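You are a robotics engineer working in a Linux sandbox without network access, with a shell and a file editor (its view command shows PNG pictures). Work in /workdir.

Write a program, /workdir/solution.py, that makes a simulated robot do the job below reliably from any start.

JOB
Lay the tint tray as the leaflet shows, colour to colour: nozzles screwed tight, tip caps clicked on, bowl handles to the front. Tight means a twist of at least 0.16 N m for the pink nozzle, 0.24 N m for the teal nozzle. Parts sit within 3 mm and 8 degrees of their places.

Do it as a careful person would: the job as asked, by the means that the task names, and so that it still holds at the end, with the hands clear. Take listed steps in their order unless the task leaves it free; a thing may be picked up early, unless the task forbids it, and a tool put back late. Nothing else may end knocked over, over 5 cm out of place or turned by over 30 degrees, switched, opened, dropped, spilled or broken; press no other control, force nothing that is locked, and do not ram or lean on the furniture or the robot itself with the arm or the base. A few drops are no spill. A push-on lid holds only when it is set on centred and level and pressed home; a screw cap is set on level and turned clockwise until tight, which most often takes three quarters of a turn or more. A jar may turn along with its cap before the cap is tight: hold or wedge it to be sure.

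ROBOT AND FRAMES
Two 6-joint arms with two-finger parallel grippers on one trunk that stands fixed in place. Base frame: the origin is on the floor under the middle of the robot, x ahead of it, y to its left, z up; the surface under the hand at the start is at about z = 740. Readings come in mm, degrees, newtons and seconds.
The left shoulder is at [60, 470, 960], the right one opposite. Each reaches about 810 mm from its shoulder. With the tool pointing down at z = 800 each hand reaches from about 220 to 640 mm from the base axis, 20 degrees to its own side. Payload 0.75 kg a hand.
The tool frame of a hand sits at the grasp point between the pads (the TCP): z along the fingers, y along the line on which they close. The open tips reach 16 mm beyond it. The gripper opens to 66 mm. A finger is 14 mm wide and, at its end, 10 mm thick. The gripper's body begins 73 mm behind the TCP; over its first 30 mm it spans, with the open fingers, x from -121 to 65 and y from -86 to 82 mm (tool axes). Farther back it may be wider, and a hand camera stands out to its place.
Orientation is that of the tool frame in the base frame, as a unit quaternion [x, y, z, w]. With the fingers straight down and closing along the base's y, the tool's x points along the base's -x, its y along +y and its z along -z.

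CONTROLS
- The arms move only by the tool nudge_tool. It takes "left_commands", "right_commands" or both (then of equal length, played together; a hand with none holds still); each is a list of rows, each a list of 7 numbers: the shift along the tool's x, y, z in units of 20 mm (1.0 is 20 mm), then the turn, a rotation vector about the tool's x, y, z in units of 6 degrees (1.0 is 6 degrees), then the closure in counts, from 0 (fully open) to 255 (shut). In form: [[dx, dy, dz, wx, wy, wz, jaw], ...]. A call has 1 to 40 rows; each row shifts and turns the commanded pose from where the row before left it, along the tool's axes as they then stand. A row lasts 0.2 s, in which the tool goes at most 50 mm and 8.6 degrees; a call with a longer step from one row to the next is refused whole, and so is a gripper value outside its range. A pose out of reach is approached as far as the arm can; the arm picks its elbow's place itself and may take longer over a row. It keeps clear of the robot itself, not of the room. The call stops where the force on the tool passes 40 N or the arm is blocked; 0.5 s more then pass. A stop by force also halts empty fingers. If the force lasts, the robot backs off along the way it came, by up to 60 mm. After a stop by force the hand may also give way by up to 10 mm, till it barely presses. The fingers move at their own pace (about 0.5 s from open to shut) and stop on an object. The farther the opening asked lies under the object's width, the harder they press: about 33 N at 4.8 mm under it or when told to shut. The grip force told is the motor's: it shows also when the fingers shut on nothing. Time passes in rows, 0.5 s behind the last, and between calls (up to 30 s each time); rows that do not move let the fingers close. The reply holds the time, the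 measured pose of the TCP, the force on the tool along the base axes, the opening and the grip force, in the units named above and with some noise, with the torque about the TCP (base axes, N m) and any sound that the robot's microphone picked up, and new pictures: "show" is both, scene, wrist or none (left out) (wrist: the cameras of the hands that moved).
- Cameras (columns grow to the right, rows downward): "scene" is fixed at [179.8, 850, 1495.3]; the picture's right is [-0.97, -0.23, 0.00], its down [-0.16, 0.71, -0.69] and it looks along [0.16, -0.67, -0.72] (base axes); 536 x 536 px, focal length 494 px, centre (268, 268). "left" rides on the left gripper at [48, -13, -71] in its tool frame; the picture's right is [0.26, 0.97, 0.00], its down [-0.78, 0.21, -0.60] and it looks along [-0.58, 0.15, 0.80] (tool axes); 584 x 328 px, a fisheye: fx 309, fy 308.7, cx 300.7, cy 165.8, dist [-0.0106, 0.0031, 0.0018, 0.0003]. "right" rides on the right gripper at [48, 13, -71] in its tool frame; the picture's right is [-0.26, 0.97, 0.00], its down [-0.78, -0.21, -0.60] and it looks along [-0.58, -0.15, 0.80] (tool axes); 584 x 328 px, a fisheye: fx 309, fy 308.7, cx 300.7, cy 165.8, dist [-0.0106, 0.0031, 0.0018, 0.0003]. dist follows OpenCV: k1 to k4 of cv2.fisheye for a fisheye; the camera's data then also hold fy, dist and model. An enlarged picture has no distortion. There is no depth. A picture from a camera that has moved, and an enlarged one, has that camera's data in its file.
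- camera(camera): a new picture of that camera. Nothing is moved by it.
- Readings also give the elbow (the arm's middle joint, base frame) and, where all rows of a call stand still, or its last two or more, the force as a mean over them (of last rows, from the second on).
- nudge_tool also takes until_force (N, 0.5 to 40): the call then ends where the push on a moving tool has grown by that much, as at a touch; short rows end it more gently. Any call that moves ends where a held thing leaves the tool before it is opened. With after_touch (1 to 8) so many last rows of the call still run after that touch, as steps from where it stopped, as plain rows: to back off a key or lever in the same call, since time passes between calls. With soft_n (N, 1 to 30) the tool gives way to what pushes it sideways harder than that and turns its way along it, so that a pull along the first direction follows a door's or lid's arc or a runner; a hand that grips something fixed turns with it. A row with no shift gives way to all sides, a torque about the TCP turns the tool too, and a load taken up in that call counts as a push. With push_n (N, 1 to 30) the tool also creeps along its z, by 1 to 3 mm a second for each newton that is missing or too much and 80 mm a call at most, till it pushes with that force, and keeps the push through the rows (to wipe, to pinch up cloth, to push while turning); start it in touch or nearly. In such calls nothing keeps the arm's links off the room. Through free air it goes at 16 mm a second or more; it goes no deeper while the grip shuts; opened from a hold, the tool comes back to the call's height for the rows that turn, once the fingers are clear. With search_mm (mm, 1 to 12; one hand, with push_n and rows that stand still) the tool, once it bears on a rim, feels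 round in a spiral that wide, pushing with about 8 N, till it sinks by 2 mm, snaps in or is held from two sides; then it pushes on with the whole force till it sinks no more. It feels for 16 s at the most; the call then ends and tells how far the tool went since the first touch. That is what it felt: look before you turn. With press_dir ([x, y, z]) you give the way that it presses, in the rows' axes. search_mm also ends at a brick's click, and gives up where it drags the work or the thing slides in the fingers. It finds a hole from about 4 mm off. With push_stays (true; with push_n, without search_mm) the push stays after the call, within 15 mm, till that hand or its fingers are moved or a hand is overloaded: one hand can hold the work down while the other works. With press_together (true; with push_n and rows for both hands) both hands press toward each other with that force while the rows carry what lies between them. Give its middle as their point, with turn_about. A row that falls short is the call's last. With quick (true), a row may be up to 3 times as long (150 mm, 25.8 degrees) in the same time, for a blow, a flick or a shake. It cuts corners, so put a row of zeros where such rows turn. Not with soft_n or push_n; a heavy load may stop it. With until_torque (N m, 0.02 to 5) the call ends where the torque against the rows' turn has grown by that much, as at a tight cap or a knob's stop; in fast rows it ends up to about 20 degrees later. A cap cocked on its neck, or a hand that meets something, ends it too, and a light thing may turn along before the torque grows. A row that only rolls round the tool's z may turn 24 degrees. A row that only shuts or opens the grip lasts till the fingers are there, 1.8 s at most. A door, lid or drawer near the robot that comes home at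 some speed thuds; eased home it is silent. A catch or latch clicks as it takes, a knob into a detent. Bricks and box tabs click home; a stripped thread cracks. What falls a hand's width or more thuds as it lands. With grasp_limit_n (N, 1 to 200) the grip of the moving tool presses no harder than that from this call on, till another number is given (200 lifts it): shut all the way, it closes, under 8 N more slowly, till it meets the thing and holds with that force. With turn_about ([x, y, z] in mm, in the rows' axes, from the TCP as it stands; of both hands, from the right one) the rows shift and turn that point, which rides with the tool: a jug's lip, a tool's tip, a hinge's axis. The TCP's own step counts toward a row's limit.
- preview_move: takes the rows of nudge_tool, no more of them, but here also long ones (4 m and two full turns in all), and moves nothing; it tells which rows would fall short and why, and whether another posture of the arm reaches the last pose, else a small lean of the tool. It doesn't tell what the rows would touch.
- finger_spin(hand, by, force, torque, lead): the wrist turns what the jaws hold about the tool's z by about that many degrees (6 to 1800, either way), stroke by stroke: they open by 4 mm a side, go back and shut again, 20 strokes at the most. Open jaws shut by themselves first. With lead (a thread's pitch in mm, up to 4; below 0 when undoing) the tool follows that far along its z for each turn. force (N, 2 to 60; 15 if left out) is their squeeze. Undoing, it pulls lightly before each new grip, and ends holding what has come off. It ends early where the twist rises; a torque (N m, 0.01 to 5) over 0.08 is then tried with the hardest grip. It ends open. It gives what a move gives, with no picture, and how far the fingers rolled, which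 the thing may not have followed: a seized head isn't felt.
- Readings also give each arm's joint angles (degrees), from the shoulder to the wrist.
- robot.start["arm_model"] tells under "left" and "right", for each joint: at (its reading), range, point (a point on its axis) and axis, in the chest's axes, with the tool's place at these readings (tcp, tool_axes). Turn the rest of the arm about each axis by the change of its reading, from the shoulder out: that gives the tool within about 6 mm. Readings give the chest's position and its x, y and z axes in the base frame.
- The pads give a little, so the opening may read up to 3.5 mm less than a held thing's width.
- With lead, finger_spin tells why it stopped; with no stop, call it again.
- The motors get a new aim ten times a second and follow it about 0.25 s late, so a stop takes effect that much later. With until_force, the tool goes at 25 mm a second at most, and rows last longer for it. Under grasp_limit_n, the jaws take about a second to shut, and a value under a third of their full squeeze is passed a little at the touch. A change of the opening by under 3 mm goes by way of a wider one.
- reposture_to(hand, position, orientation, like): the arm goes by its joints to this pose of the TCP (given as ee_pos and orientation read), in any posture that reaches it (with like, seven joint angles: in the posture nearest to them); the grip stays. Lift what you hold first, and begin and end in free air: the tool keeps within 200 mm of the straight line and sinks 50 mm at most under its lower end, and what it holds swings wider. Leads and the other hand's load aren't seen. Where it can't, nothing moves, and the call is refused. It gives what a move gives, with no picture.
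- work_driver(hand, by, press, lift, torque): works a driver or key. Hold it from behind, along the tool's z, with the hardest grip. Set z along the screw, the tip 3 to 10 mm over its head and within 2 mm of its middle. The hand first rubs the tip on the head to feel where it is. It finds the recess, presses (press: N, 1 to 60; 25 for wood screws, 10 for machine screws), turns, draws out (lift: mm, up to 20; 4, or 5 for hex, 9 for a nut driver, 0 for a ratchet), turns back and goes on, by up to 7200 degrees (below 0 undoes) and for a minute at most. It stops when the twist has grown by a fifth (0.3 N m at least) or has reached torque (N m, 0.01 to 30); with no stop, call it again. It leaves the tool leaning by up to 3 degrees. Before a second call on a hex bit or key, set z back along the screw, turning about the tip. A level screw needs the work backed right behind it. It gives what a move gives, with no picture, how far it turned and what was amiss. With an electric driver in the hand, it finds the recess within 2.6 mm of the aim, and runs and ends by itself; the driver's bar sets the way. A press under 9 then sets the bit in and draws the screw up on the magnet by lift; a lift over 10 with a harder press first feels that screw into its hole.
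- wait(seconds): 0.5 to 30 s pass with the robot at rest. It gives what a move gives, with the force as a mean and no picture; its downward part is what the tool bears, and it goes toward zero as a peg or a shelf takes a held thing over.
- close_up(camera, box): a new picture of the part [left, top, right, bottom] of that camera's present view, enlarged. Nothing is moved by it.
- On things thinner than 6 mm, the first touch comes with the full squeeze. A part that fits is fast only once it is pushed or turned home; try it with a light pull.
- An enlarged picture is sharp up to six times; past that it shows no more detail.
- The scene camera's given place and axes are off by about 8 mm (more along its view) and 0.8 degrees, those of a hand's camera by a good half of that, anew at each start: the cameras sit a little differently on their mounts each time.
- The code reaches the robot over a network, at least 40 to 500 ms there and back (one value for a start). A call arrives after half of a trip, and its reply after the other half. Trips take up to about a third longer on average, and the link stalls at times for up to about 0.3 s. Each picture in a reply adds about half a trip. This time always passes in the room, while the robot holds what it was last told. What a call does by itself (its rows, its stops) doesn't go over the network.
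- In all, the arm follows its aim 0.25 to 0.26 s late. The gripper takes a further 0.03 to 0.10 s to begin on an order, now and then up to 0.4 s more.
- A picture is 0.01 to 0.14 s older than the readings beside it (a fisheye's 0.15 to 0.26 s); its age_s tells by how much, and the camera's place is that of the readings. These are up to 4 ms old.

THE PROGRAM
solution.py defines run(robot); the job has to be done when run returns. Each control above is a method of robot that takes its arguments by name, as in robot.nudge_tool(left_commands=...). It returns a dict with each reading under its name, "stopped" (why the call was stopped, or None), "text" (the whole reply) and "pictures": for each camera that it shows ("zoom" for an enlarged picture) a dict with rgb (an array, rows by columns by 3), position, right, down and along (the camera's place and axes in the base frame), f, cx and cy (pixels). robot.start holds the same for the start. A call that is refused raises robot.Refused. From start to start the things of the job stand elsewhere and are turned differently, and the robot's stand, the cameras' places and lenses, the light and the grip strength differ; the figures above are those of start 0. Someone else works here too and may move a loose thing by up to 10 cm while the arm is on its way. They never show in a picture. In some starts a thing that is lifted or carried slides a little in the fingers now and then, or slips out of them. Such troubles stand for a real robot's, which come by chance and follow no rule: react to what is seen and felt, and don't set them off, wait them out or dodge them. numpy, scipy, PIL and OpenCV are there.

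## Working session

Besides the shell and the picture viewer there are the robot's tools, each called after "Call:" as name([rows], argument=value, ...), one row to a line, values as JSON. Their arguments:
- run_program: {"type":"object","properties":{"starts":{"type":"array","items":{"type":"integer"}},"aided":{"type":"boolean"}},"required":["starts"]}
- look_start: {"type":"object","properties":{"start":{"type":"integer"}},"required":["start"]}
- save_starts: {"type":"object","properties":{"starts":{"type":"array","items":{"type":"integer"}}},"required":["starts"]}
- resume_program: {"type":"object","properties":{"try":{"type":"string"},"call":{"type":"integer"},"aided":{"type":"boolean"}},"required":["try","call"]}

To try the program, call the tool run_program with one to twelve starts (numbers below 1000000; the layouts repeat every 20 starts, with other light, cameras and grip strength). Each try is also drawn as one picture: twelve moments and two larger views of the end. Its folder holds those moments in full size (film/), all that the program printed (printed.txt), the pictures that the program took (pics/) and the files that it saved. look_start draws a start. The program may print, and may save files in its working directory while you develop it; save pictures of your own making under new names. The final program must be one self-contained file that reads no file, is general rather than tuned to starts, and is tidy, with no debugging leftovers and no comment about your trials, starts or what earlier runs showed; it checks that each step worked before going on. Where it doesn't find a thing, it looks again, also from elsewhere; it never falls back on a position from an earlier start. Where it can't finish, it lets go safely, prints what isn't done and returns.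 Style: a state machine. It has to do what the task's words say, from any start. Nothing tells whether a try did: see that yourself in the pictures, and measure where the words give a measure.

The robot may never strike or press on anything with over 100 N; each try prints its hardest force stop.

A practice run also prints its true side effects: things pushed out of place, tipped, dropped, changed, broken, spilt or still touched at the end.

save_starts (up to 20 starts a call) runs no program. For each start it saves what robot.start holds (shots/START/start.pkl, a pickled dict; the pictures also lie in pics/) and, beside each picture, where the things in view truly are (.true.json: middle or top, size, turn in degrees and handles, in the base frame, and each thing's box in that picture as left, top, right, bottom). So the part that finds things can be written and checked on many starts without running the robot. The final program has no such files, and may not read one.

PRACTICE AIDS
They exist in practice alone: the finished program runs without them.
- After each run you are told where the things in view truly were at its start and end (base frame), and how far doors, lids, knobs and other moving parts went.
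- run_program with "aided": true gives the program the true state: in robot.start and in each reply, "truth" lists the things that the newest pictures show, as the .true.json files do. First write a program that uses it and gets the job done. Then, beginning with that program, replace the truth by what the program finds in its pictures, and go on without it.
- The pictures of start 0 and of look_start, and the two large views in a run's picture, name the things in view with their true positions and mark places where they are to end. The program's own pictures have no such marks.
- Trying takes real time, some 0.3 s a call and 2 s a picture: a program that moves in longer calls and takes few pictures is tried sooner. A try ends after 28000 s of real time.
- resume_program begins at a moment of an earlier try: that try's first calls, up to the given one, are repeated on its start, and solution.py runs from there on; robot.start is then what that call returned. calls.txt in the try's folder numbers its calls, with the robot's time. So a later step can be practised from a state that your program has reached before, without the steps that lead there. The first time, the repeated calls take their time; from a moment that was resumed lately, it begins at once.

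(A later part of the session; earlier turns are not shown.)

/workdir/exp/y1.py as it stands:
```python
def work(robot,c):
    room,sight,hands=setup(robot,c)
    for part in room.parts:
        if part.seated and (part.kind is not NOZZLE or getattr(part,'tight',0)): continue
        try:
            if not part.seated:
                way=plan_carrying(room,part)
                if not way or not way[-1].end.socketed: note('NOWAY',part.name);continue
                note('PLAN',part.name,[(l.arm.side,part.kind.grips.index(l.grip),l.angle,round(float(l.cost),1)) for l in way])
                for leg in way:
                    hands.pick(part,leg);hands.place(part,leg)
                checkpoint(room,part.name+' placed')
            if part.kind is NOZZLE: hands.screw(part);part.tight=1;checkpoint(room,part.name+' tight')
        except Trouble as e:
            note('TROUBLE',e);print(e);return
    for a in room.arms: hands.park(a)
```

```bash
cd /workdir && wc -l src/*.py exp/common.py exp/harness.py exp/y1.py && cat src/a_geom.py src/b_view.py
```

```text
  160 src/a_geom.py
  275 src/b_view.py
  134 src/c_shapes.py
   90 src/d_parts.py
  145 src/e_room.py
  164 src/f_plan.py
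  352 src/g_arm.py
  110 src/h_sight.py
  153 src/i_find.py
  174 src/j_skills.py
   35 exp/common.py
   77 exp/harness.py
   16 exp/y1.py
 1885 total
"""Lays the tint tray: bottles, nozzles, tip caps, tubes, brushes and bowls, in the leaflet's order.

Units are mm, degrees and newtons; poses are 4 x 4 matrices in the base frame.
"""
import contextlib
import functools
import itertools

import cv2
import numpy as np
from scipy.ndimage import gaussian_filter1d
from scipy.optimize import least_squares
from scipy.spatial import ConvexHull, cKDTree
from scipy.spatial.distance import cdist
from scipy.spatial.transform import Rotation

# ---------------------------------------------------------------- geometry

UP = np.array([0.0, 0.0, 1.0])


def norm(v):
    return float(np.linalg.norm(v))


def unit(v):
    return np.asarray(v, float) / max(norm(v), 1e-9)


def wrap(angle):
    return (angle + 180.0) % 360.0 - 180.0


def angle_between(a, b):
    return float(np.degrees(np.arccos(np.clip(unit(a) @ unit(b), -1.0, 1.0))))


def frame(rotation=None, place=(0, 0, 0)):
    pose = np.eye(4)
    if rotation is not None:
        pose[:3, :3] = rotation
    pose[:3, 3] = place
    return pose


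def shift(x=0.0, y=0.0, z=0.0):
    return frame(None, (x, y, z))


def turn(x=0.0, y=0.0, z=0.0):
    """The pose of a turn, given as a rotation vector."""
    return frame(cv2.Rodrigues(np.radians([float(x), float(y), float(z)]))[0])


def turn_of(pose):
    return np.degrees(Rotation.from_matrix(pose[:3, :3]).as_rotvec())


def invert(pose):
    return frame(pose[:3, :3].T, -pose[:3, :3].T @ pose[:3, 3])


def carry(pose, points):
    return np.asarray(points, float) @ pose[:3, :3].T + pose[:3, 3]


def step(x):
    """The pose of three shifts and three turns."""
    return shift(*x[:3]) @ turn(*x[3:6])


def step_of(pose):
    return np.r_[pose[:3, 3], turn_of(pose)]


def blend(a, b, t):
    return a @ step(step_of(invert(a) @ b) * t)


def heading(v):
    return float(np.degrees(np.arctan2(v[1], v[0])))


def squared_up(rotation):
    u, _, vt = np.linalg.svd(rotation)
    return u @ vt


# ---------------------------------------------------------------- the arms' kinematics

SHOULDER = {"left": np.array([60.0, 470.0, 960.0]), "right": np.array([60.0, -470.0, 960.0])}
UPPER_ARM = np.array([59.55, 0.0, 300.0])
FOREARM = 300.0
HAND = 199.7
JOINT_LOW = np.array([-150.0, -95.0, 20.0, -160.0, 12.0, -168.0])
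JOINT_HIGH = np.array([150.0, 68.0, 160.0, 160.0, 120.0, 168.0])


def _about_z(angle):
    c, s = np.cos(np.radians(angle)), np.sin(np.radians(angle))
    return np.array([[c, -s, 0.0], [s, c, 0.0], [0.0, 0.0, 1.0]])


def _about_y(angle):
    c, s = np.cos(np.radians(angle)), np.sin(np.radians(angle))
    return np.array([[c, 0.0, s], [0.0, 1.0, 0.0], [-s, 0.0, c]])


def links(side, q):
    """The elbow, the wrist and the tool's pose at the joint angles q."""
    waist = _about_z(q[0])
    elbow = SHOULDER[side] + waist @ _about_y(q[1]) @ UPPER_ARM
    forearm = waist @ _about_y(q[1] + q[2])
    wrist = elbow + FOREARM * forearm[:, 2]
    tool = forearm @ _about_z(-q[3]) @ _about_y(q[4]) @ _about_z(-q[5])
    return elbow, wrist, frame(tool, wrist + HAND * tool[:, 2])


def forward(side, q):
    return links(side, q)[2]


def backward(side, pose):
    """The joint angles, elbow up, that give this pose of the tool; None beyond the arm's reach."""
    w = pose[:3, 3] - HAND * pose[:3, 2] - SHOULDER[side]
    upper = norm(UPPER_ARM)
    crook = np.arctan2(UPPER_ARM[0], UPPER_ARM[2])
    cosine = (w @ w - upper ** 2 - FOREARM ** 2) / (2 * upper * FOREARM)
    if abs(cosine) > 1:
        return None
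    bend = np.arccos(cosine)
    lean = np.arctan2(np.hypot(w[0], w[1]), w[2]) - np.arctan2(FOREARM * np.sin(bend), upper + FOREARM * cosine)
    q0, q1, q2 = np.degrees([np.arctan2(w[1], w[0]), lean - crook, bend + crook])
    m = (_about_z(q0) @ _about_y(q1 + q2)).T @ pose[:3, :3]
    hand = [-np.arctan2(m[1, 2], m[0, 2]), np.arccos(np.clip(m[2, 2], -1, 1)), -np.arctan2(m[2, 1], -m[2, 0])]
    return np.r_[q0, q1, q2, np.degrees(hand)]


def posture(side, pose):
    """As backward, but only well inside the joints' ranges and away from singular postures."""
    q = backward(side, pose)
    return q if q is not None and (q > JOINT_LOW).all() and (q < JOINT_HIGH).all() else None


def jacobian(side, q):
    """The tool's shift (mm) and turn (degrees), in base axes, for one degree of each joint."""
    pose = forward(side, q)
    columns = []
    for change in np.eye(6) * 0.01:
        moved = forward(side, q + change)
        spin = moved[:3, :3] @ pose[:3, :3].T
        columns.append(np.r_[moved[:3, 3] - pose[:3, 3], np.degrees([spin[2, 1], spin[0, 2], spin[1, 0]])] / 0.01)
    return np.array(columns).T


def pointing(place, yaw, lean=0.0):
    """The tool pointing down, leaning by `lean` toward the heading `yaw`, its camera behind."""
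    return shift(*place) @ turn(z=yaw) @ turn(y=180.0 - lean)


# ---------------------------------------------------------------- pictures and outlines

PINK, TEAL, DARK, PLAIN = 1, -1, 2, 0


def camera_pose(picture):
    axes = np.c_[picture["right"], picture["down"], picture["along"]]
    return frame(squared_up(axes), picture["position"])


class View:
    """A picture and the pose of the camera that took it."""

    def __init__(self, picture, pose=None):
        self.given = camera_pose(picture)
        self.pose = self.given if pose is None else pose
        self.focal = np.array([picture["f"], picture.get("fy", picture["f"])], float)
        self.centre = np.array([picture["cx"], picture["cy"]], float)
        self.dist = picture["dist"] if picture.get("model") == "fisheye" else None
        self.doubt, self.fingers = 0.7, []
        self.rgb = picture["rgb"]
        self.size = np.array(self.rgb.shape[1::-1], float)
        colour = self.rgb.astype(np.float32)
        self.redness = colour[..., 0] - colour[..., 1]
        self.whiteness = np.ascontiguousarray(colour.min(axis=2))
        wooden = colour[..., 1] - colour[..., 2] > 0.25 * np.abs(self.redness)
        self.hue = self.redness / (np.maximum(colour[..., 0], colour[..., 1]) + 12.0) * ~wooden
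        self.tint = np.clip((self.hue - 0.20) / 0.10, 0, 1) - np.clip((-self.hue - 0.30) / 0.12, 0, 1)

    def mask(self, colour):
        """Where the picture shows this colour: its clear patches and their paler seams."""
        clear = (self.hue * colour > {PINK: 0.32, TEAL: 0.42}[colour]).astype(np.uint8)
        seamed = cv2.dilate(clear, np.ones((5, 5), np.uint8)) * (self.hue * colour > {PINK: 0.18, TEAL: 0.26}[colour])
        return cv2.morphologyEx(seamed, cv2.MORPH_CLOSE, np.ones((5, 5), np.uint8))

    def pixels(self, local):
        """The pixels of points that are given in the camera's own axes."""
        if self.dist is None:
            return self.centre + self.focal * local[..., :2] / np.maximum(local[..., 2:], 1e-3)
        radius = np.hypot(local[..., 0], local[..., 1]) + 1e-9
        angle = np.arctan2(radius, local[..., 2])
        bent = angle * np.polyval(np.r_[self.dist[::-1], 1.0], angle ** 2)
        return self.centre + self.focal * local[..., :2] * (bent / radius)[..., None]

    def project(self, points):
        return self.pixels(carry(invert(self.pose), points))

    def on_level(self, pixels, height):
        """The points at this height that an undistorted picture shows at these pixels."""
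        flat = (np.atleast_2d(pixels) - self.centre) / self.focal
        rays = np.c_[flat, np.ones(len(flat))] @ self.pose[:3, :3].T
        return self.pose[:3, 3] + rays * ((height - self.pose[2, 3]) / np.minimum(rays[:, 2], -1e-3))[:, None]

    def inside(self, pixels, margin=3.0):
        return ((pixels > margin) & (pixels < self.size - margin)).all(axis=-1)

    def scale_at(self, point):
        """Pixels to the mm at this point."""
        return self.focal[0] / max(norm(point - self.pose[:3, 3]), 40.0)

    def box_around(self, points, span):
        """The part of the picture that shows these points, at least `span` wide where they are."""
        pixels = np.clip(self.project(points), 0, self.size)
        low, high = pixels.min(axis=0), pixels.max(axis=0)
        half = np.minimum(max((high - low).max() + 16, span * self.scale_at(np.mean(points, axis=0))), self.size) / 2
        middle = np.clip((low + high) / 2, half, self.size - half)
        return [int(v) for v in np.r_[middle - half, middle + half]]


def sample(image, pixels):
    grid = (pixels - 0.5).astype(np.float32)
    return cv2.remap(image, grid[..., 0], grid[..., 1], cv2.INTER_LINEAR, borderMode=cv2.BORDER_REPLICATE)


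def depth_inside(polygon, pixels):
    """How far the pixels lie inside a convex polygon; below zero outside."""
    edge = np.roll(polygon, -1, axis=0) - polygon
    normal = np.c_[edge[:, 1], -edge[:, 0]] / (np.linalg.norm(edge, axis=1)[:, None] + 1e-9)
    return ((polygon * normal).sum(axis=1) - pixels @ normal.T).min(axis=1)


class Patch:
    """A convex piece of a thing as one view shows it, with the rims of its bore, if it has one."""

    def __init__(self, view, pose, piece, slack):
        self.piece, self.colour, self.slack = piece, piece.colour, slack
        self.to_piece = invert(pose)
        eye = carry(self.to_piece, view.pose[:3, 3])
        self.front = piece.faces[piece.faces @ np.r_[eye, 1.0] > 0]
        self.loops = [self._loop(view, invert(view.pose) @ pose, points) for points in [piece.points] + piece.bore]
        self.low, self.high = self.loops[0][1].min(axis=0), self.loops[0][1].max(axis=0)

    @staticmethod
    def _loop(view, to_camera, points):
        pixels = view.pixels(carry(to_camera, points))
        order = cv2.convexHull(pixels.astype(np.float32), returnPoints=False).ravel()
        return points[order], pixels[order]

    def covers(self, pixels, margin):
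        """Which pixels it fills, or misses by less than the margin."""
        filled = ((pixels > self.low - margin) & (pixels < self.high + margin)).all(axis=1)
        if filled.any():
            filled &= depth_inside(self.loops[0][1], pixels) > -margin
            if len(self.loops) > 1:
                filled &= ~np.all([depth_inside(rim, pixels) > margin for _, rim in self.loops[1:]], axis=0)
        return filled

    def behind(self, points):
        """Which of these points of the room it cannot hide, since it lies behind them."""
        return (carry(self.to_piece, points) @ self.front[:, :3].T + self.front[:, 3] > -0.3).any(axis=1)

    def hides(self, points, pixels):
        hidden = self.covers(pixels, self.slack)
        if len(self.loops) > 1:
            hidden &= depth_inside(self.loops[-1][1], pixels) < self.slack
        return hidden & ~self.behind(points) if hidden.any() else hidden

    def border(self, spacing):
        """Points along the outline: in the thing's frame, as pixels, and their outward normals."""
        found = []
        for k, (points, pixels) in enumerate(self.loops):
            edge = np.roll(pixels, -1, axis=0) - pixels
            length = np.linalg.norm(edge, axis=1) + 1e-9
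            run = np.r_[0.0, np.cumsum(length)]
            count = int(np.clip(run[-1] / spacing, 16, 160))
            at = (np.arange(count) + 0.5) * run[-1] / count
            i = np.searchsorted(run, at) - 1
            t = ((at - run[i]) / length[i])[:, None]
            spot = pixels[i] + edge[i] * t
            normal = np.c_[edge[i, 1], -edge[i, 0]] / length[i, None] * (-1 if k else 1)
            keep = np.ones(count, bool)
            for m, (_, rim) in enumerate(self.loops):
                if k and m and m != k:
                    keep &= depth_inside(rim, spot) > 1.0
            point = points[i] * (1 - t) + np.roll(points, -1, axis=0)[i] * t
            found.append((point[keep], spot[keep], normal[keep]))
        return [np.concatenate(column) for column in zip(*found)]


def patches(view, pose, pieces, slack=0.0):
    """The pieces that lie in front of the camera and in its picture."""
    ahead = invert(view.pose)[2] @ pose
    found = [Patch(view, pose, piece, slack) for piece in pieces if (piece.points @ ahead[:3] + ahead[3]).max() > 30]
    return [patch for patch in found if (patch.high > 0).all() and (patch.low < view.size).all()]


def outline(view, pose, pieces, others=(), spacing=6.0):
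    """The visible colour borders of a thing: its points, their pixels, their normals and colours."""
    own = patches(view, pose, pieces)
    found = [(np.zeros((0, 3)), np.zeros((0, 2)), np.zeros((0, 2)), np.zeros(0))]
    for patch in own:
        point, spot, normal = patch.border(spacing)
        colour, place = np.full(len(point), patch.colour), carry(pose, point)
        rest = [other for other in own if other is not patch]
        if patch.colour == PLAIN:
            for other in rest:
                if other.colour in (PINK, TEAL):
                    joint = other.piece.distance(point) < 0.2
                    colour[joint & other.covers(spot + 2.0 * normal, -1.0) & other.behind(place)] = other.colour
            normal = -normal
        elif patch.colour != DARK and not patch.piece.bore:
            inward = patch.piece.points.mean(axis=0) - point
            place = carry(pose, point + 1.2 * inward / np.linalg.norm(inward, axis=1)[:, None])
        keep = view.inside(spot) & (colour != PLAIN)
        for other in rest + list(others):
            if not keep.any():
                break
            if other.colour == patch.colour != PLAIN:
                keep &= ~other.covers(spot + 2.0 * normal, other.slack + 0.5)
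            keep &= ~other.hides(place, spot - 2.0 * normal)
        found.append((point[keep], spot[keep], normal[keep], colour[keep]))
    return [np.concatenate(column) for column in zip(*found)]


def find_edges(view, spot, normal, colour, reach):
    """How far along each normal the picture's colour border lies, and whether there is one."""
    offsets = np.arange(-reach - 3.0, reach + 4.0)
    pixels = spot[:, None] + normal[:, None] * offsets[None, :, None]
    dark = (colour == DARK)[:, None]
    profile = np.where(dark, -sample(view.whiteness, pixels), sample(view.redness, pixels) * colour[:, None])
    fall = -gaussian_filter1d(profile, 1.0, axis=1, order=1)[:, 2:-2]
    inner, outer, offsets = profile[:, 1:-5], profile[:, 5:-1], offsets[2:-2]
    peak = (fall[:, 1:-1] >= fall[:, :-2]) & (fall[:, 1:-1] > fall[:, 2:])
    peak &= np.where(dark, inner > 0.9 * outer, (inner > 12) & (outer < 0.55 * inner + 2))
    merit = np.where(peak, np.minimum(fall[:, 1:-1], 15) * np.exp(-0.5 * (offsets[1:-1] / (0.8 * reach)) ** 2), 0)
    k, rows = merit.argmax(axis=1) + 1, np.arange(len(spot))
    before, top, after = fall[rows, k - 1], fall[rows, k], fall[rows, k + 1]
    offset = offsets[k] + 0.5 * (before - after) / np.minimum(before - 2 * top + after, -1e-6)
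    return offset, (merit.max(axis=1) > 2) & view.inside(spot + normal * offset[:, None])


class Fit:
    """A thing's pose, fitted to its outline in one or more views.

    `spread` is how far each of the pose's three shifts and three turns, in the axes of `about`,
    is expected to be off; a zero holds it fast. Each view may be off by its own `doubt` besides.
    """

    def __init__(self, views, pieces, pose, spread, about=None, others=None, reaches=(12, 8, 5, 3, 3)):
        self.views, self.pieces = views, pieces
        self.others = others or [()] * len(views)
        self.about = pose if about is None else about
        self.rest = invert(self.about) @ pose
        doubts = [view.doubt if len(views) > 1 else 0.0 for view in views]
        self.prior = 1.0 / np.maximum(np.r_[spread, np.repeat(doubts, 3)], 1e-4) ** 2
        self.x = np.zeros(len(self.prior))
        self.information = np.zeros((len(self.x), len(self.x)))
        self.found, self.expected = np.zeros(len(views), int), np.zeros(len(views), int)
        for reach in reaches:
            self._round(reach)
        self.pose = self.about @ step(self.x[:6]) @ self.rest
        self.count = int(self.found.sum())
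        self.support = self.count / max(self.expected.sum(), 1)

    def seen_in(self, k, change=0.0):
        """The pose as view k alone has it."""
        return self.about @ step(self.x[:6] + np.r_[self.x[6 + 3 * k:9 + 3 * k], 0, 0, 0] + change) @ self.rest

    def doubt_at(self, point):
        """How unsure the place of this point of the thing is."""
        slope = np.c_[np.eye(3), np.radians(np.cross(np.eye(3), carry(self.rest, point)).T)]
        return float(np.sqrt(np.trace(slope @ np.linalg.inv(self.information + np.diag(self.prior))[:6, :6] @ slope.T)))

    def _round(self, reach):
        error, slope, source = np.zeros(0), np.zeros((0, len(self.x))), np.zeros(0, int)
        for k, (view, others) in enumerate(zip(self.views, self.others)):
            point, spot, normal, colour = outline(view, self.seen_in(k), self.pieces, others)
            self.expected[k] = len(point)
            if len(point):
                offset, good = find_edges(view, spot, normal, colour, reach)
                here, *near = [(view.project(carry(self.seen_in(k, change), point[good])) * normal[good]).sum(axis=1)
                               for change in np.r_[np.zeros((1, 6)), np.eye(6) * 0.01]]
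                rows = np.zeros((good.sum(), len(self.x)))
                rows[:, :6] = (np.array(near) - here).T / 0.01
                rows[:, 6 + 3 * k:9 + 3 * k] = rows[:, :3]
                error, slope, source = np.r_[error, -offset[good]], np.r_[slope, rows], np.r_[source, [k] * len(rows)]
        scale, change = max(0.7, reach / 4.0), np.zeros(len(self.x))
        for _ in range(4):
            weight = 0.25 / (scale ** 2 + (error + slope @ change) ** 2)
            self.information = slope.T @ (slope * weight[:, None])
            change = -np.linalg.solve(self.information + np.diag(self.prior), slope.T @ (weight * error) + self.prior * self.x)
        self.x = self.x + change
        self.found = np.bincount(source[np.abs(error + slope @ change) < 1.6].astype(int), minlength=len(self.views))


def match_roughly(view, pose, pieces, reach):
    """The pose that slides, turns and scales a thing's outline onto its colours in the picture."""
    point, spot, normal, colour = outline(view, pose, pieces, spacing=12.0)
    if len(point) < 12:
        return pose
    tint = np.pad(cv2.GaussianBlur(view.tint, (0, 0), 2), 1)
    across, down = (grid.ravel() for grid in np.meshgrid(*[np.arange(-reach, reach + 1, 3)] * 2))

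    def tint_at(pixels):
        rows = np.clip(pixels[:, 1:] + down + 1, 0, tint.shape[0] - 1).astype(int)
        return tint[rows, np.clip(pixels[:, :1] + across + 1, 0, tint.shape[1] - 1).astype(int)]

    best, target, middle = -1.0, spot, spot.mean(axis=0)
    for roll in (-6, -3, 0, 3, 6):
        for size in (0.94, 1.0, 1.06):
            moved = middle + (spot - middle) @ turn(z=roll)[:2, :2].T * size
            merit = (colour[:, None] * (tint_at(moved - 3 * normal) - tint_at(moved + 4 * normal))).mean(axis=0)
            k = merit.argmax()
            if merit[k] > best:
                best, target = merit[k], moved + [across[k], down[k]]

    def placed(x):
        return view.pose @ step(x) @ invert(view.pose) @ pose

    def misses(x):
        return np.r_[(view.project(carry(placed(x), point)) - target).ravel() / 10, x[:3] / 6, x[3:] / 4]

    return placed(least_squares(misses, np.zeros(6)).x)
```

```bash
cd /workdir && cat src/c_shapes.py src/d_parts.py src/e_room.py
```

```text
# ---------------------------------------------------------------- shapes

TABLE = 740.0
FLOOR = 7.2
FINGERTIP = 16.5


def ring(radius, z, x=0.0, y=0.0, across=None):
    angle = np.arange(32) * 2 * np.pi / 32
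    return np.c_[x + radius * np.cos(angle), y + (across or radius) * np.sin(angle), np.full(32, z)]


def oblong(xs, ys, z):
    return np.array([[xs[0], ys[0], z], [xs[1], ys[0], z], [xs[1], ys[1], z], [xs[0], ys[1], z]], float)


def dotted(line, spacing):
    """Points at most `spacing` apart along a line through the given points."""
    run = np.r_[0.0, np.cumsum(np.linalg.norm(np.diff(line, axis=0), axis=1) + 1e-9)]
    at = np.linspace(0, run[-1], int(run[-1] / spacing) + 2)
    return np.stack([np.interp(at, run, column) for column in line.T], axis=1)


class Piece:
    """A convex piece of one colour, spanned by a stack of sections; `bore` holds the rims of a hole through it."""

    def __init__(self, colour, *sections, bore=()):
        self.colour, self.sections, self.bore = colour, sections, list(bore)
        self.points = np.concatenate(sections)
        self.faces = self._faces()

    def skin(self, spacing):
        """Points all over its walls."""
        loops = [self.sections[0]]
        for low, high in zip(self.sections, self.sections[1:]):
            count = int(np.linalg.norm(high - low, axis=1).max() / spacing) + 1
            loops += [low + (high - low) * (i + 1) / count for i in range(count)]
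        return np.concatenate([dotted(np.r_[loop, loop[:1]], spacing)[1:] for loop in loops])

    def distance(self, points):
        return (points @ self.faces[:, :3].T + self.faces[:, 3]).max(axis=1)

    def _faces(self):
        """The planes of a plain solid round it: normals and offsets."""
        middle = self.points.mean(axis=0)
        few = np.concatenate([section[::max(1, len(section) // 8)] for section in self.sections])
        normals = np.unique(ConvexHull(few - middle).equations[:, :3].round(2), axis=0)
        return np.c_[normals, -(self.points @ normals.T).max(axis=0)]


def turned(colour, *profile):
    return Piece(colour, *[ring(radius, z) for radius, z in profile])


def block(colour, xs, ys, zs):
    return Piece(colour, oblong(xs, ys, zs[0]), oblong(xs, ys, zs[1]))


def bottle_shape(colour):
    return [turned(PLAIN, (20.5, 0), (22, 2), (22, 66)), turned(colour, (22.1, 66), (22.1, 87)),
            turned(PLAIN, (22.1, 87), (11.5, 100)), turned(PLAIN, (11.5, 100), (11.5, 114)),
            turned(DARK, (8.45, 113.9), (8.45, 114))]


def nozzle_shape(colour):
    return [turned(colour, (15.45, 0), (15.45, 16.9), (14.7, 17.9)), turned(colour, (11, 17.9), (5.9, 31)),
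            turned(colour, (5.9, 31), (5.65, 38)), turned(PLAIN, (2.8, 38), (2.8, 46), (1.3, 50))]


def cap_shape(colour):
    return [turned(colour, (6.05, 0), (6.05, 17), (5.2, 18))]


def tube_shape(colour):
    def section(z):
        t = (z - 24) / 96
        return ring(12.2 - 10.7 * t, z, across=12.2 + 6.6 * t)

    return [turned(PLAIN, (8, 0), (9, 1), (9, 20)), Piece(PLAIN, ring(9, 20), section(24), section(38)),
            Piece(colour, section(38), section(111)), Piece(PLAIN, section(111), section(120))]


def brush_shape(colour):
    def section(half, z):
        return oblong((-3, 3), (-half, half), z)

    return [turned(colour, (1, 0), (3.35, 12), (3.35, 107)), Piece(colour, section(3.9, 107), section(7.8, 133.7)),
            Piece(colour, section(7.8, 133.7), section(19.7, 150.8), section(19.7, 164.3)),
            block(PLAIN, (-2, 2), (-19, 19), (164.3, 190))]


def bowl_shape(colour):
    return [turned(colour, (35.5, 0), (35.5, 13)), turned(colour, (35.5, 13), (45.6, 27), (50.5, 40), (53.9, 51.6)),
            block(colour, (53, 81.2), (-11.2, 11.2), (44.4, 51))]


def rest_shape():
    return [block(PLAIN, (-45, 45), (y - 5, y + 5), (0, 10)) for y in (-40, 40)] + [block(PLAIN, (-6, 6), (-35, 35), (0, 4))]


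def hand_shape(side, gap):
    pieces = []
    for way in (-1, 1):
        levels = [((-22, 20), 7, 28, -70), ((-31, 28), 6, 29, -42), ((-24, 18), 4, 24, -22), ((-1.5, 9), 0, 3, FINGERTIP)]
        pieces.append(Piece(PLAIN, *[oblong(xs, way * (gap / 2 + np.array([inner, outer])), z) for xs, inner, outer, z in levels]))
    camera = 13 if side == "right" else -13
    return pieces + [block(PLAIN, (-30, 30), (-86, 86), (-100, -68)), block(PLAIN, (-38, 36), (-32, 32), (-220, -100)),
                     block(PLAIN, (30, 66), (camera - 14, camera + 14), (-89, -62)),
                     Piece(PLAIN, oblong((-66, -38), (-26, 26), -137), oblong((-121, -38), (-26, 26), -112),
                           oblong((-109, -100), (-26, 26), -88))]


#                     x, y of the pink one, outer radius, bore, mouth, height
SOCKETS = {"bottle": (62.0, 36.0, 26.9, 23.0, 24.8, 32.2),
           "tube": (66.0, 92.0, 13.4, 9.55, 11.55, 25.3),
           "brush": (60.0, 140.0, 8.9, 4.05, 6.0, 52.0),
           "bowl": (-38.0, 80.0, 41.1, 37.1, 38.85, 18.2)}


def tray_shape():
    pieces = []
    for x, y, outer, bore, mouth, top in SOCKETS.values():
        for colour in (PINK, TEAL):
            rims = [ring(radius, z, x, y * colour) for radius, z in ((bore, FLOOR), (bore, top - 3), (mouth, top))]
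            pieces.append(Piece(colour, ring(outer, FLOOR, x, y * colour), ring(outer, top, x, y * colour), bore=rims))
    return pieces


TRAY_RIM = ([block(PLAIN, (x - 3, x + 3), (-165, 165), (0, 15)) for x in (-97, 97)]
            + [block(PLAIN, (-100, 100), (y - 3, y + 3), (0, 15)) for y in (-162, 162)])
NOZZLE_SEAT = 100.0
CAP_SEAT = 38.0


# ---------------------------------------------------------------- the parts and the ways to hold them

ALL_ROUND = tuple(range(0, 360, 15))
EITHER_WAY = (0, 180)


class Grip:
    """A way to hold a part: the tool's pose in the part's frame, to be turned about its axis by one of `angles`."""

    def __init__(self, pose, width, angles, cost):
        self.pose, self.width, self.angles, self.cost = pose, width, angles, cost


def grips_across(height, past, width, leans, angles=ALL_ROUND, cost=0.0, pad=4.0):
    """Grips across the part's axis at this height, the tips reaching `past` it.

    A lean of 0 is from the top; above 0 the camera is on the side of the part's foot.
    """
    return [Grip(pointing((0, 0, height), 0, lean) @ shift(-pad, 0, past - FINGERTIP), width, angles, cost + min(abs(lean), 90) / 90)
            for lean in leans]


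def rim_grips():
    wall = shift(51.0, 0, 42.5)
    return [Grip(wall @ turn(y=tilt) @ pointing((0, 0, 0), yaw, lean) @ shift(-4, 0, -8), 3.0, ALL_ROUND[3:-2], abs(lean) / 60)
            for tilt in (16,) for yaw in (90, -90) for lean in (-15, 0, 15, 30)]


def lying(height, pitch=0.0, at=0.0):
    """The pose of a part on its side, head along x, with the point `at` on its axis `height` over the ground."""
    return shift(z=height) @ turn(y=90 + pitch) @ shift(z=-at)


class Kind:
    """What the pink and the teal part of one kind share.

    `spins` are the turns about its axis that suit its place, `sink` is how deep it goes into or
    onto that place, and `rests` are the poses in which it stays on level ground.
    """

    def __init__(self, name, shape, grips, spins, sink, rests):
        self.name, self.shape, self.grips, self.spins, self.sink, self.rests = name, shape, grips, spins, sink, rests
        self.force = 25.0
        self.play = {'bottle': 2.5, 'nozzle': 1.0, 'tip cap': 1.5, 'tube': 1.8, 'brush': 3.0, 'bowl': 2.5}[name]
        self.bias = 1.3 if name == 'nozzle' else 0.0


UPRIGHT = np.eye(4)
SIDELONG = (55, 65, 75, 90, 105, 120, 135, -60, -75, -90, -105, -120, -135)
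ASKEW = (0, 15, 165, 180, 195, 345)
BOTTLE = Kind("bottle", bottle_shape, grips_across(72, 11, 44, (-15, 0, 15, 30, 45) + SIDELONG), ALL_ROUND, 25,
              [UPRIGHT, lying(22, at=60)])
NOZZLE = Kind("nozzle", nozzle_shape,
              grips_across(10.5, 8, 31, (-15, 0, 15, 30), pad=2.5) + grips_across(11.5, 6, 31, (40, 50), cost=0.3)
              + grips_across(9, 7, 31, SIDELONG, cost=0.6),
              ALL_ROUND, 14, [UPRIGHT, lying(15.5, at=15), lying(15.5, 23, at=17)])
CAP = Kind("tip cap", cap_shape,
           grips_across(11, 7, 12, (-15, 0, 15, 30, 40, 50)) + grips_across(10, 3.5, 12, (65, 75, 90, 105, 120, -60, -75, -90, -120), cost=0.6)
           + grips_across(9, 5, 12, (135, 150, 165), cost=0.6),
           ALL_ROUND, 12, [UPRIGHT, lying(6, at=9), shift(z=18) @ turn(x=180)])
TUBE = Kind("tube", tube_shape,
            grips_across(52, 7, 28, SIDELONG, EITHER_WAY, 0.1) + grips_across(66, 6, 30, SIDELONG[:4], EITHER_WAY, 0.2)
            + grips_across(45, 3.5, 27, SIDELONG, ASKEW, 0.7) + grips_across(98, 10, 34, (0, 15, 30, 45), EITHER_WAY),
            (90, 270), 18, [lying(10.3, 5, at=60)])
BRUSH = Kind("brush", brush_shape,
             grips_across(96, 6.5, 6.7, SIDELONG) + grips_across(96, 1.8, 6.7, (60, 75, 90, -75), EITHER_WAY, 0.8)
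             + grips_across(157, 8, 39, (0, 15, 30, 45), EITHER_WAY),
             EITHER_WAY, 45, [lying(13.5, at=107), lying(3.4, at=107)])
BOWL = Kind("bowl", bowl_shape, rim_grips(), (180,), 11, [UPRIGHT])
ROUND = (BOTTLE, NOZZLE, CAP)


class Thing:
    """A thing and where it is believed to be; `grip` is its pose in the frame of the tool that holds it."""

    def __init__(self, name, pieces, kind=None, colour=PLAIN):
        self.name, self.pieces, self.kind, self.colour = name, pieces, kind, colour
        self.skin = np.concatenate([piece.skin(5.0) for piece in pieces])
        self.middle = (self.skin.min(axis=0) + self.skin.max(axis=0)) / 2
        self.pose = None
        self.grip = None
        self.seated = False

    def points(self, pose=None):
        return carry(self.pose if pose is None else pose, self.skin)

    def centre(self):
        return carry(self.pose, self.middle)


# ---------------------------------------------------------------- the room, and keeping clear of it

OPEN = 66.0
BACK_OFF = 45.0


class Solids:
    """Convex pieces, each grown by its margin, for quick tests against many points."""

    def __init__(self, pieces, margins, pose=np.eye(4)):
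        faces = [piece.faces @ invert(pose) - [0, 0, 0, margin] for piece, margin in zip(pieces, margins)]
        self.starts = np.cumsum([0] + [len(some) for some in faces[:-1]])
        self.faces = np.concatenate(faces).astype(np.float32)
        skins = [np.r_[piece.skin(24.0), piece.points[::max(1, len(piece.points) // 16)]] for piece in pieces]
        self.points = carry(pose, np.concatenate(skins))
        self.margins = np.repeat(margins, [len(skin) for skin in skins])

    def distance(self, points):
        if not len(points):
            return 99.0
        return float(np.maximum.reduceat(self.faces[:, :3] @ points.T.astype(np.float32) + self.faces[:, 3:], self.starts).min())


@functools.lru_cache(maxsize=None)
def hand_solids(side, gap):
    return Solids(hand_shape(side, gap), [0.0, 0.0, 4.0, 4.0, 4.0, 4.0])


UPPER_BALLS = np.array([[0.2, 0.35, 0.5, 0.65, 0.8, 0.92, 1.0], [52, 52, 52, 52, 60, 75, 55]])
FORE_BALLS = np.array([[0.1, 0.17, 0.22, 0.27, 0.32, 0.37, 0.42, 0.48, 0.55, 0.63, 0.72, 0.81, 0.9, 1.0],
                       [44, 30, 26, 26, 26, 26, 26, 29, 31, 35, 37, 38, 38, 38]])
BALL_RADII = np.r_[UPPER_BALLS[1], FORE_BALLS[1]]


def arm_balls(side, q):
    """The tool's pose, and the centres of balls that fill the upper arm and the forearm."""
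    elbow, wrist, pose = links(side, q)
    upper = SHOULDER[side] + np.outer(UPPER_BALLS[0], elbow - SHOULDER[side])
    return pose, np.r_[upper, elbow + np.outer(FORE_BALLS[0], wrist - elbow)]


class Room:
    """The furniture, the things on the table and the arms."""

    def __init__(self):
        self.tray = Thing("tray", tray_shape() + TRAY_RIM)
        self.rest = Thing("brush rest", rest_shape())
        self.parts = [Thing("%s %s" % (name, kind.name), kind.shape(colour), kind, colour)
                      for kind in (BOTTLE, NOZZLE, CAP, TUBE, BRUSH, BOWL) for name, colour in (("pink", PINK), ("teal", TEAL))]
        self.corner = None
        self.arms = []

    def part(self, kind, colour):
        return next(part for part in self.parts if part.kind is kind and part.colour == colour)

    def things(self):
        return [thing for thing in [self.tray, self.rest] + self.parts if thing.pose is not None]

    def base_of(self, part):
        """The thing that carries the part once it is in its place."""
        below = {NOZZLE: BOTTLE, CAP: NOZZLE}.get(part.kind)
        return self.part(below, part.colour) if below else self.tray

    def seat_of(self, part, base=None):
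        """The part's pose in its place, but for its spin."""
        base = self.base_of(part).pose if base is None else base
        if part.kind.name in SOCKETS:
            x, y = SOCKETS[part.kind.name][:2]
            return base @ shift(x, y * part.colour, FLOOR)
        return base @ shift(z=NOZZLE_SEAT if part.kind is NOZZLE else CAP_SEAT)

    def move(self, thing, pose):
        """Gives a thing a new believed pose; the parts that sit in or on it go along."""
        for part in self.parts:
            if part.seated and self.base_of(part) is thing:
                self.move(part, pose @ invert(thing.pose) @ part.pose)
        thing.pose = pose

    def ground(self, place):
        """The height of the table, or of the tray's floor, at this place."""
        x, y, _ = carry(invert(self.tray.pose), place)
        return TABLE + FLOOR * (abs(x) < 100 and abs(y) < 165)

    def on_table(self, place):
        return (place[:2] > self.corner - 15).all() and (place[:2] < self.tray.pose[:2, 3] + [420, 520]).all()

    def boxes(self):
        """The furniture as boxes: the way into each one's frame, and its half sizes."""
        def box(*span):
            return shift(*-np.mean(span, axis=1)), np.ptp(span, axis=1) / 2

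        boxes = [box((-300, 172), (-640, 640), (820, 882)), box((150, 1000), (-1000, 2000), (600, TABLE))]
        if self.corner is not None:
            x, y = self.corner
            boxes += [box((x + 85, x + 430), (y - 900, y - 37), (0, 1345)), box((x + 68, x + 430), (y - 900, y - 20), (1295, 1345))]
        if self.tray.pose is not None:
            x, y = self.tray.pose[:2, 3]
            behind = [thing.points()[:, 0].max() + 10 for thing in self.things() if thing.grip is None]
            leaflet = shift(max(behind + [x + 245]), y + 325, TABLE) @ turn(y=34) @ shift(50, 0, 165)
            boxes += [(invert(leaflet), np.array([50, 600, 165])), (invert(self.tray.pose), np.array([100, 165, FLOOR]))]
        return boxes

    def space(self, arm, without=(), alone=False):
        return Space(self, arm, without, alone)


class Space:
    """The room as it stands now, as one arm has to reckon with it."""

    def __init__(self, room, arm, without, alone):
        self.side = arm.side
        standing = [thing.points() for thing in room.things() if thing.grip is None and thing not in without]
        self.cloud = np.concatenate(standing + [np.zeros((1, 3))])
        boxes = room.boxes()
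        self.turns = np.concatenate([into[:3, :3] for into, _ in boxes])
        self.shifts = np.concatenate([into[:3, 3] for into, _ in boxes])[:, None]
        self.halves = np.concatenate([half for _, half in boxes])[:, None]
        other = next(one for one in room.arms if one is not arm)
        pose, centres = arm_balls(other.side, other.home if alone else other.q)
        hand = carry(pose, hand_solids(other.side, OPEN).points[::4])
        self.other, self.other_radii = np.r_[centres, hand], np.r_[BALL_RADII, np.full(len(hand), 15.0)] + 28.0

    def off_furniture(self, points):
        beyond = (np.abs(self.turns @ points.T + self.shifts) - self.halves).reshape(-1, 3, len(points))
        return (np.sqrt((np.maximum(beyond, 0) ** 2).sum(axis=1)) + np.minimum(beyond.max(axis=1), 0)).min(axis=0)

    def clearance(self, q, gap, load=None):
        """How far the arm, and the solids `load` in its hand, keep from everything, beyond their margins."""
        pose, centres = arm_balls(self.side, q)
        least, radii, limb = 99.0, BALL_RADII, len(BALL_RADII)
        for solids in [hand_solids(self.side, float(round(gap)))] + ([load] if load else []):
            points = carry(pose, solids.points)
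            centres, radii = np.r_[centres, points], np.r_[radii, solids.margins]
            near = ((self.cloud > points.min(axis=0) - 30) & (self.cloud < points.max(axis=0) + 30)).all(axis=1)
            least = min(least, solids.distance(carry(invert(pose), self.cloud[near])))
        least = min(least, (self.off_furniture(centres) - radii).min())
        if least < 0:
            return least
        low = np.flatnonzero(centres[:limb, 2] < TABLE + 260)
        if len(low):
            least = min(least, (cdist(centres[low], self.cloud[::4]).min(axis=1) - radii[low]).min() - 6.0)
        few = np.r_[0:limb, limb:len(centres):4]
        return min(least, (cdist(centres[few], self.other) - radii[few, None] - self.other_radii).min())
```

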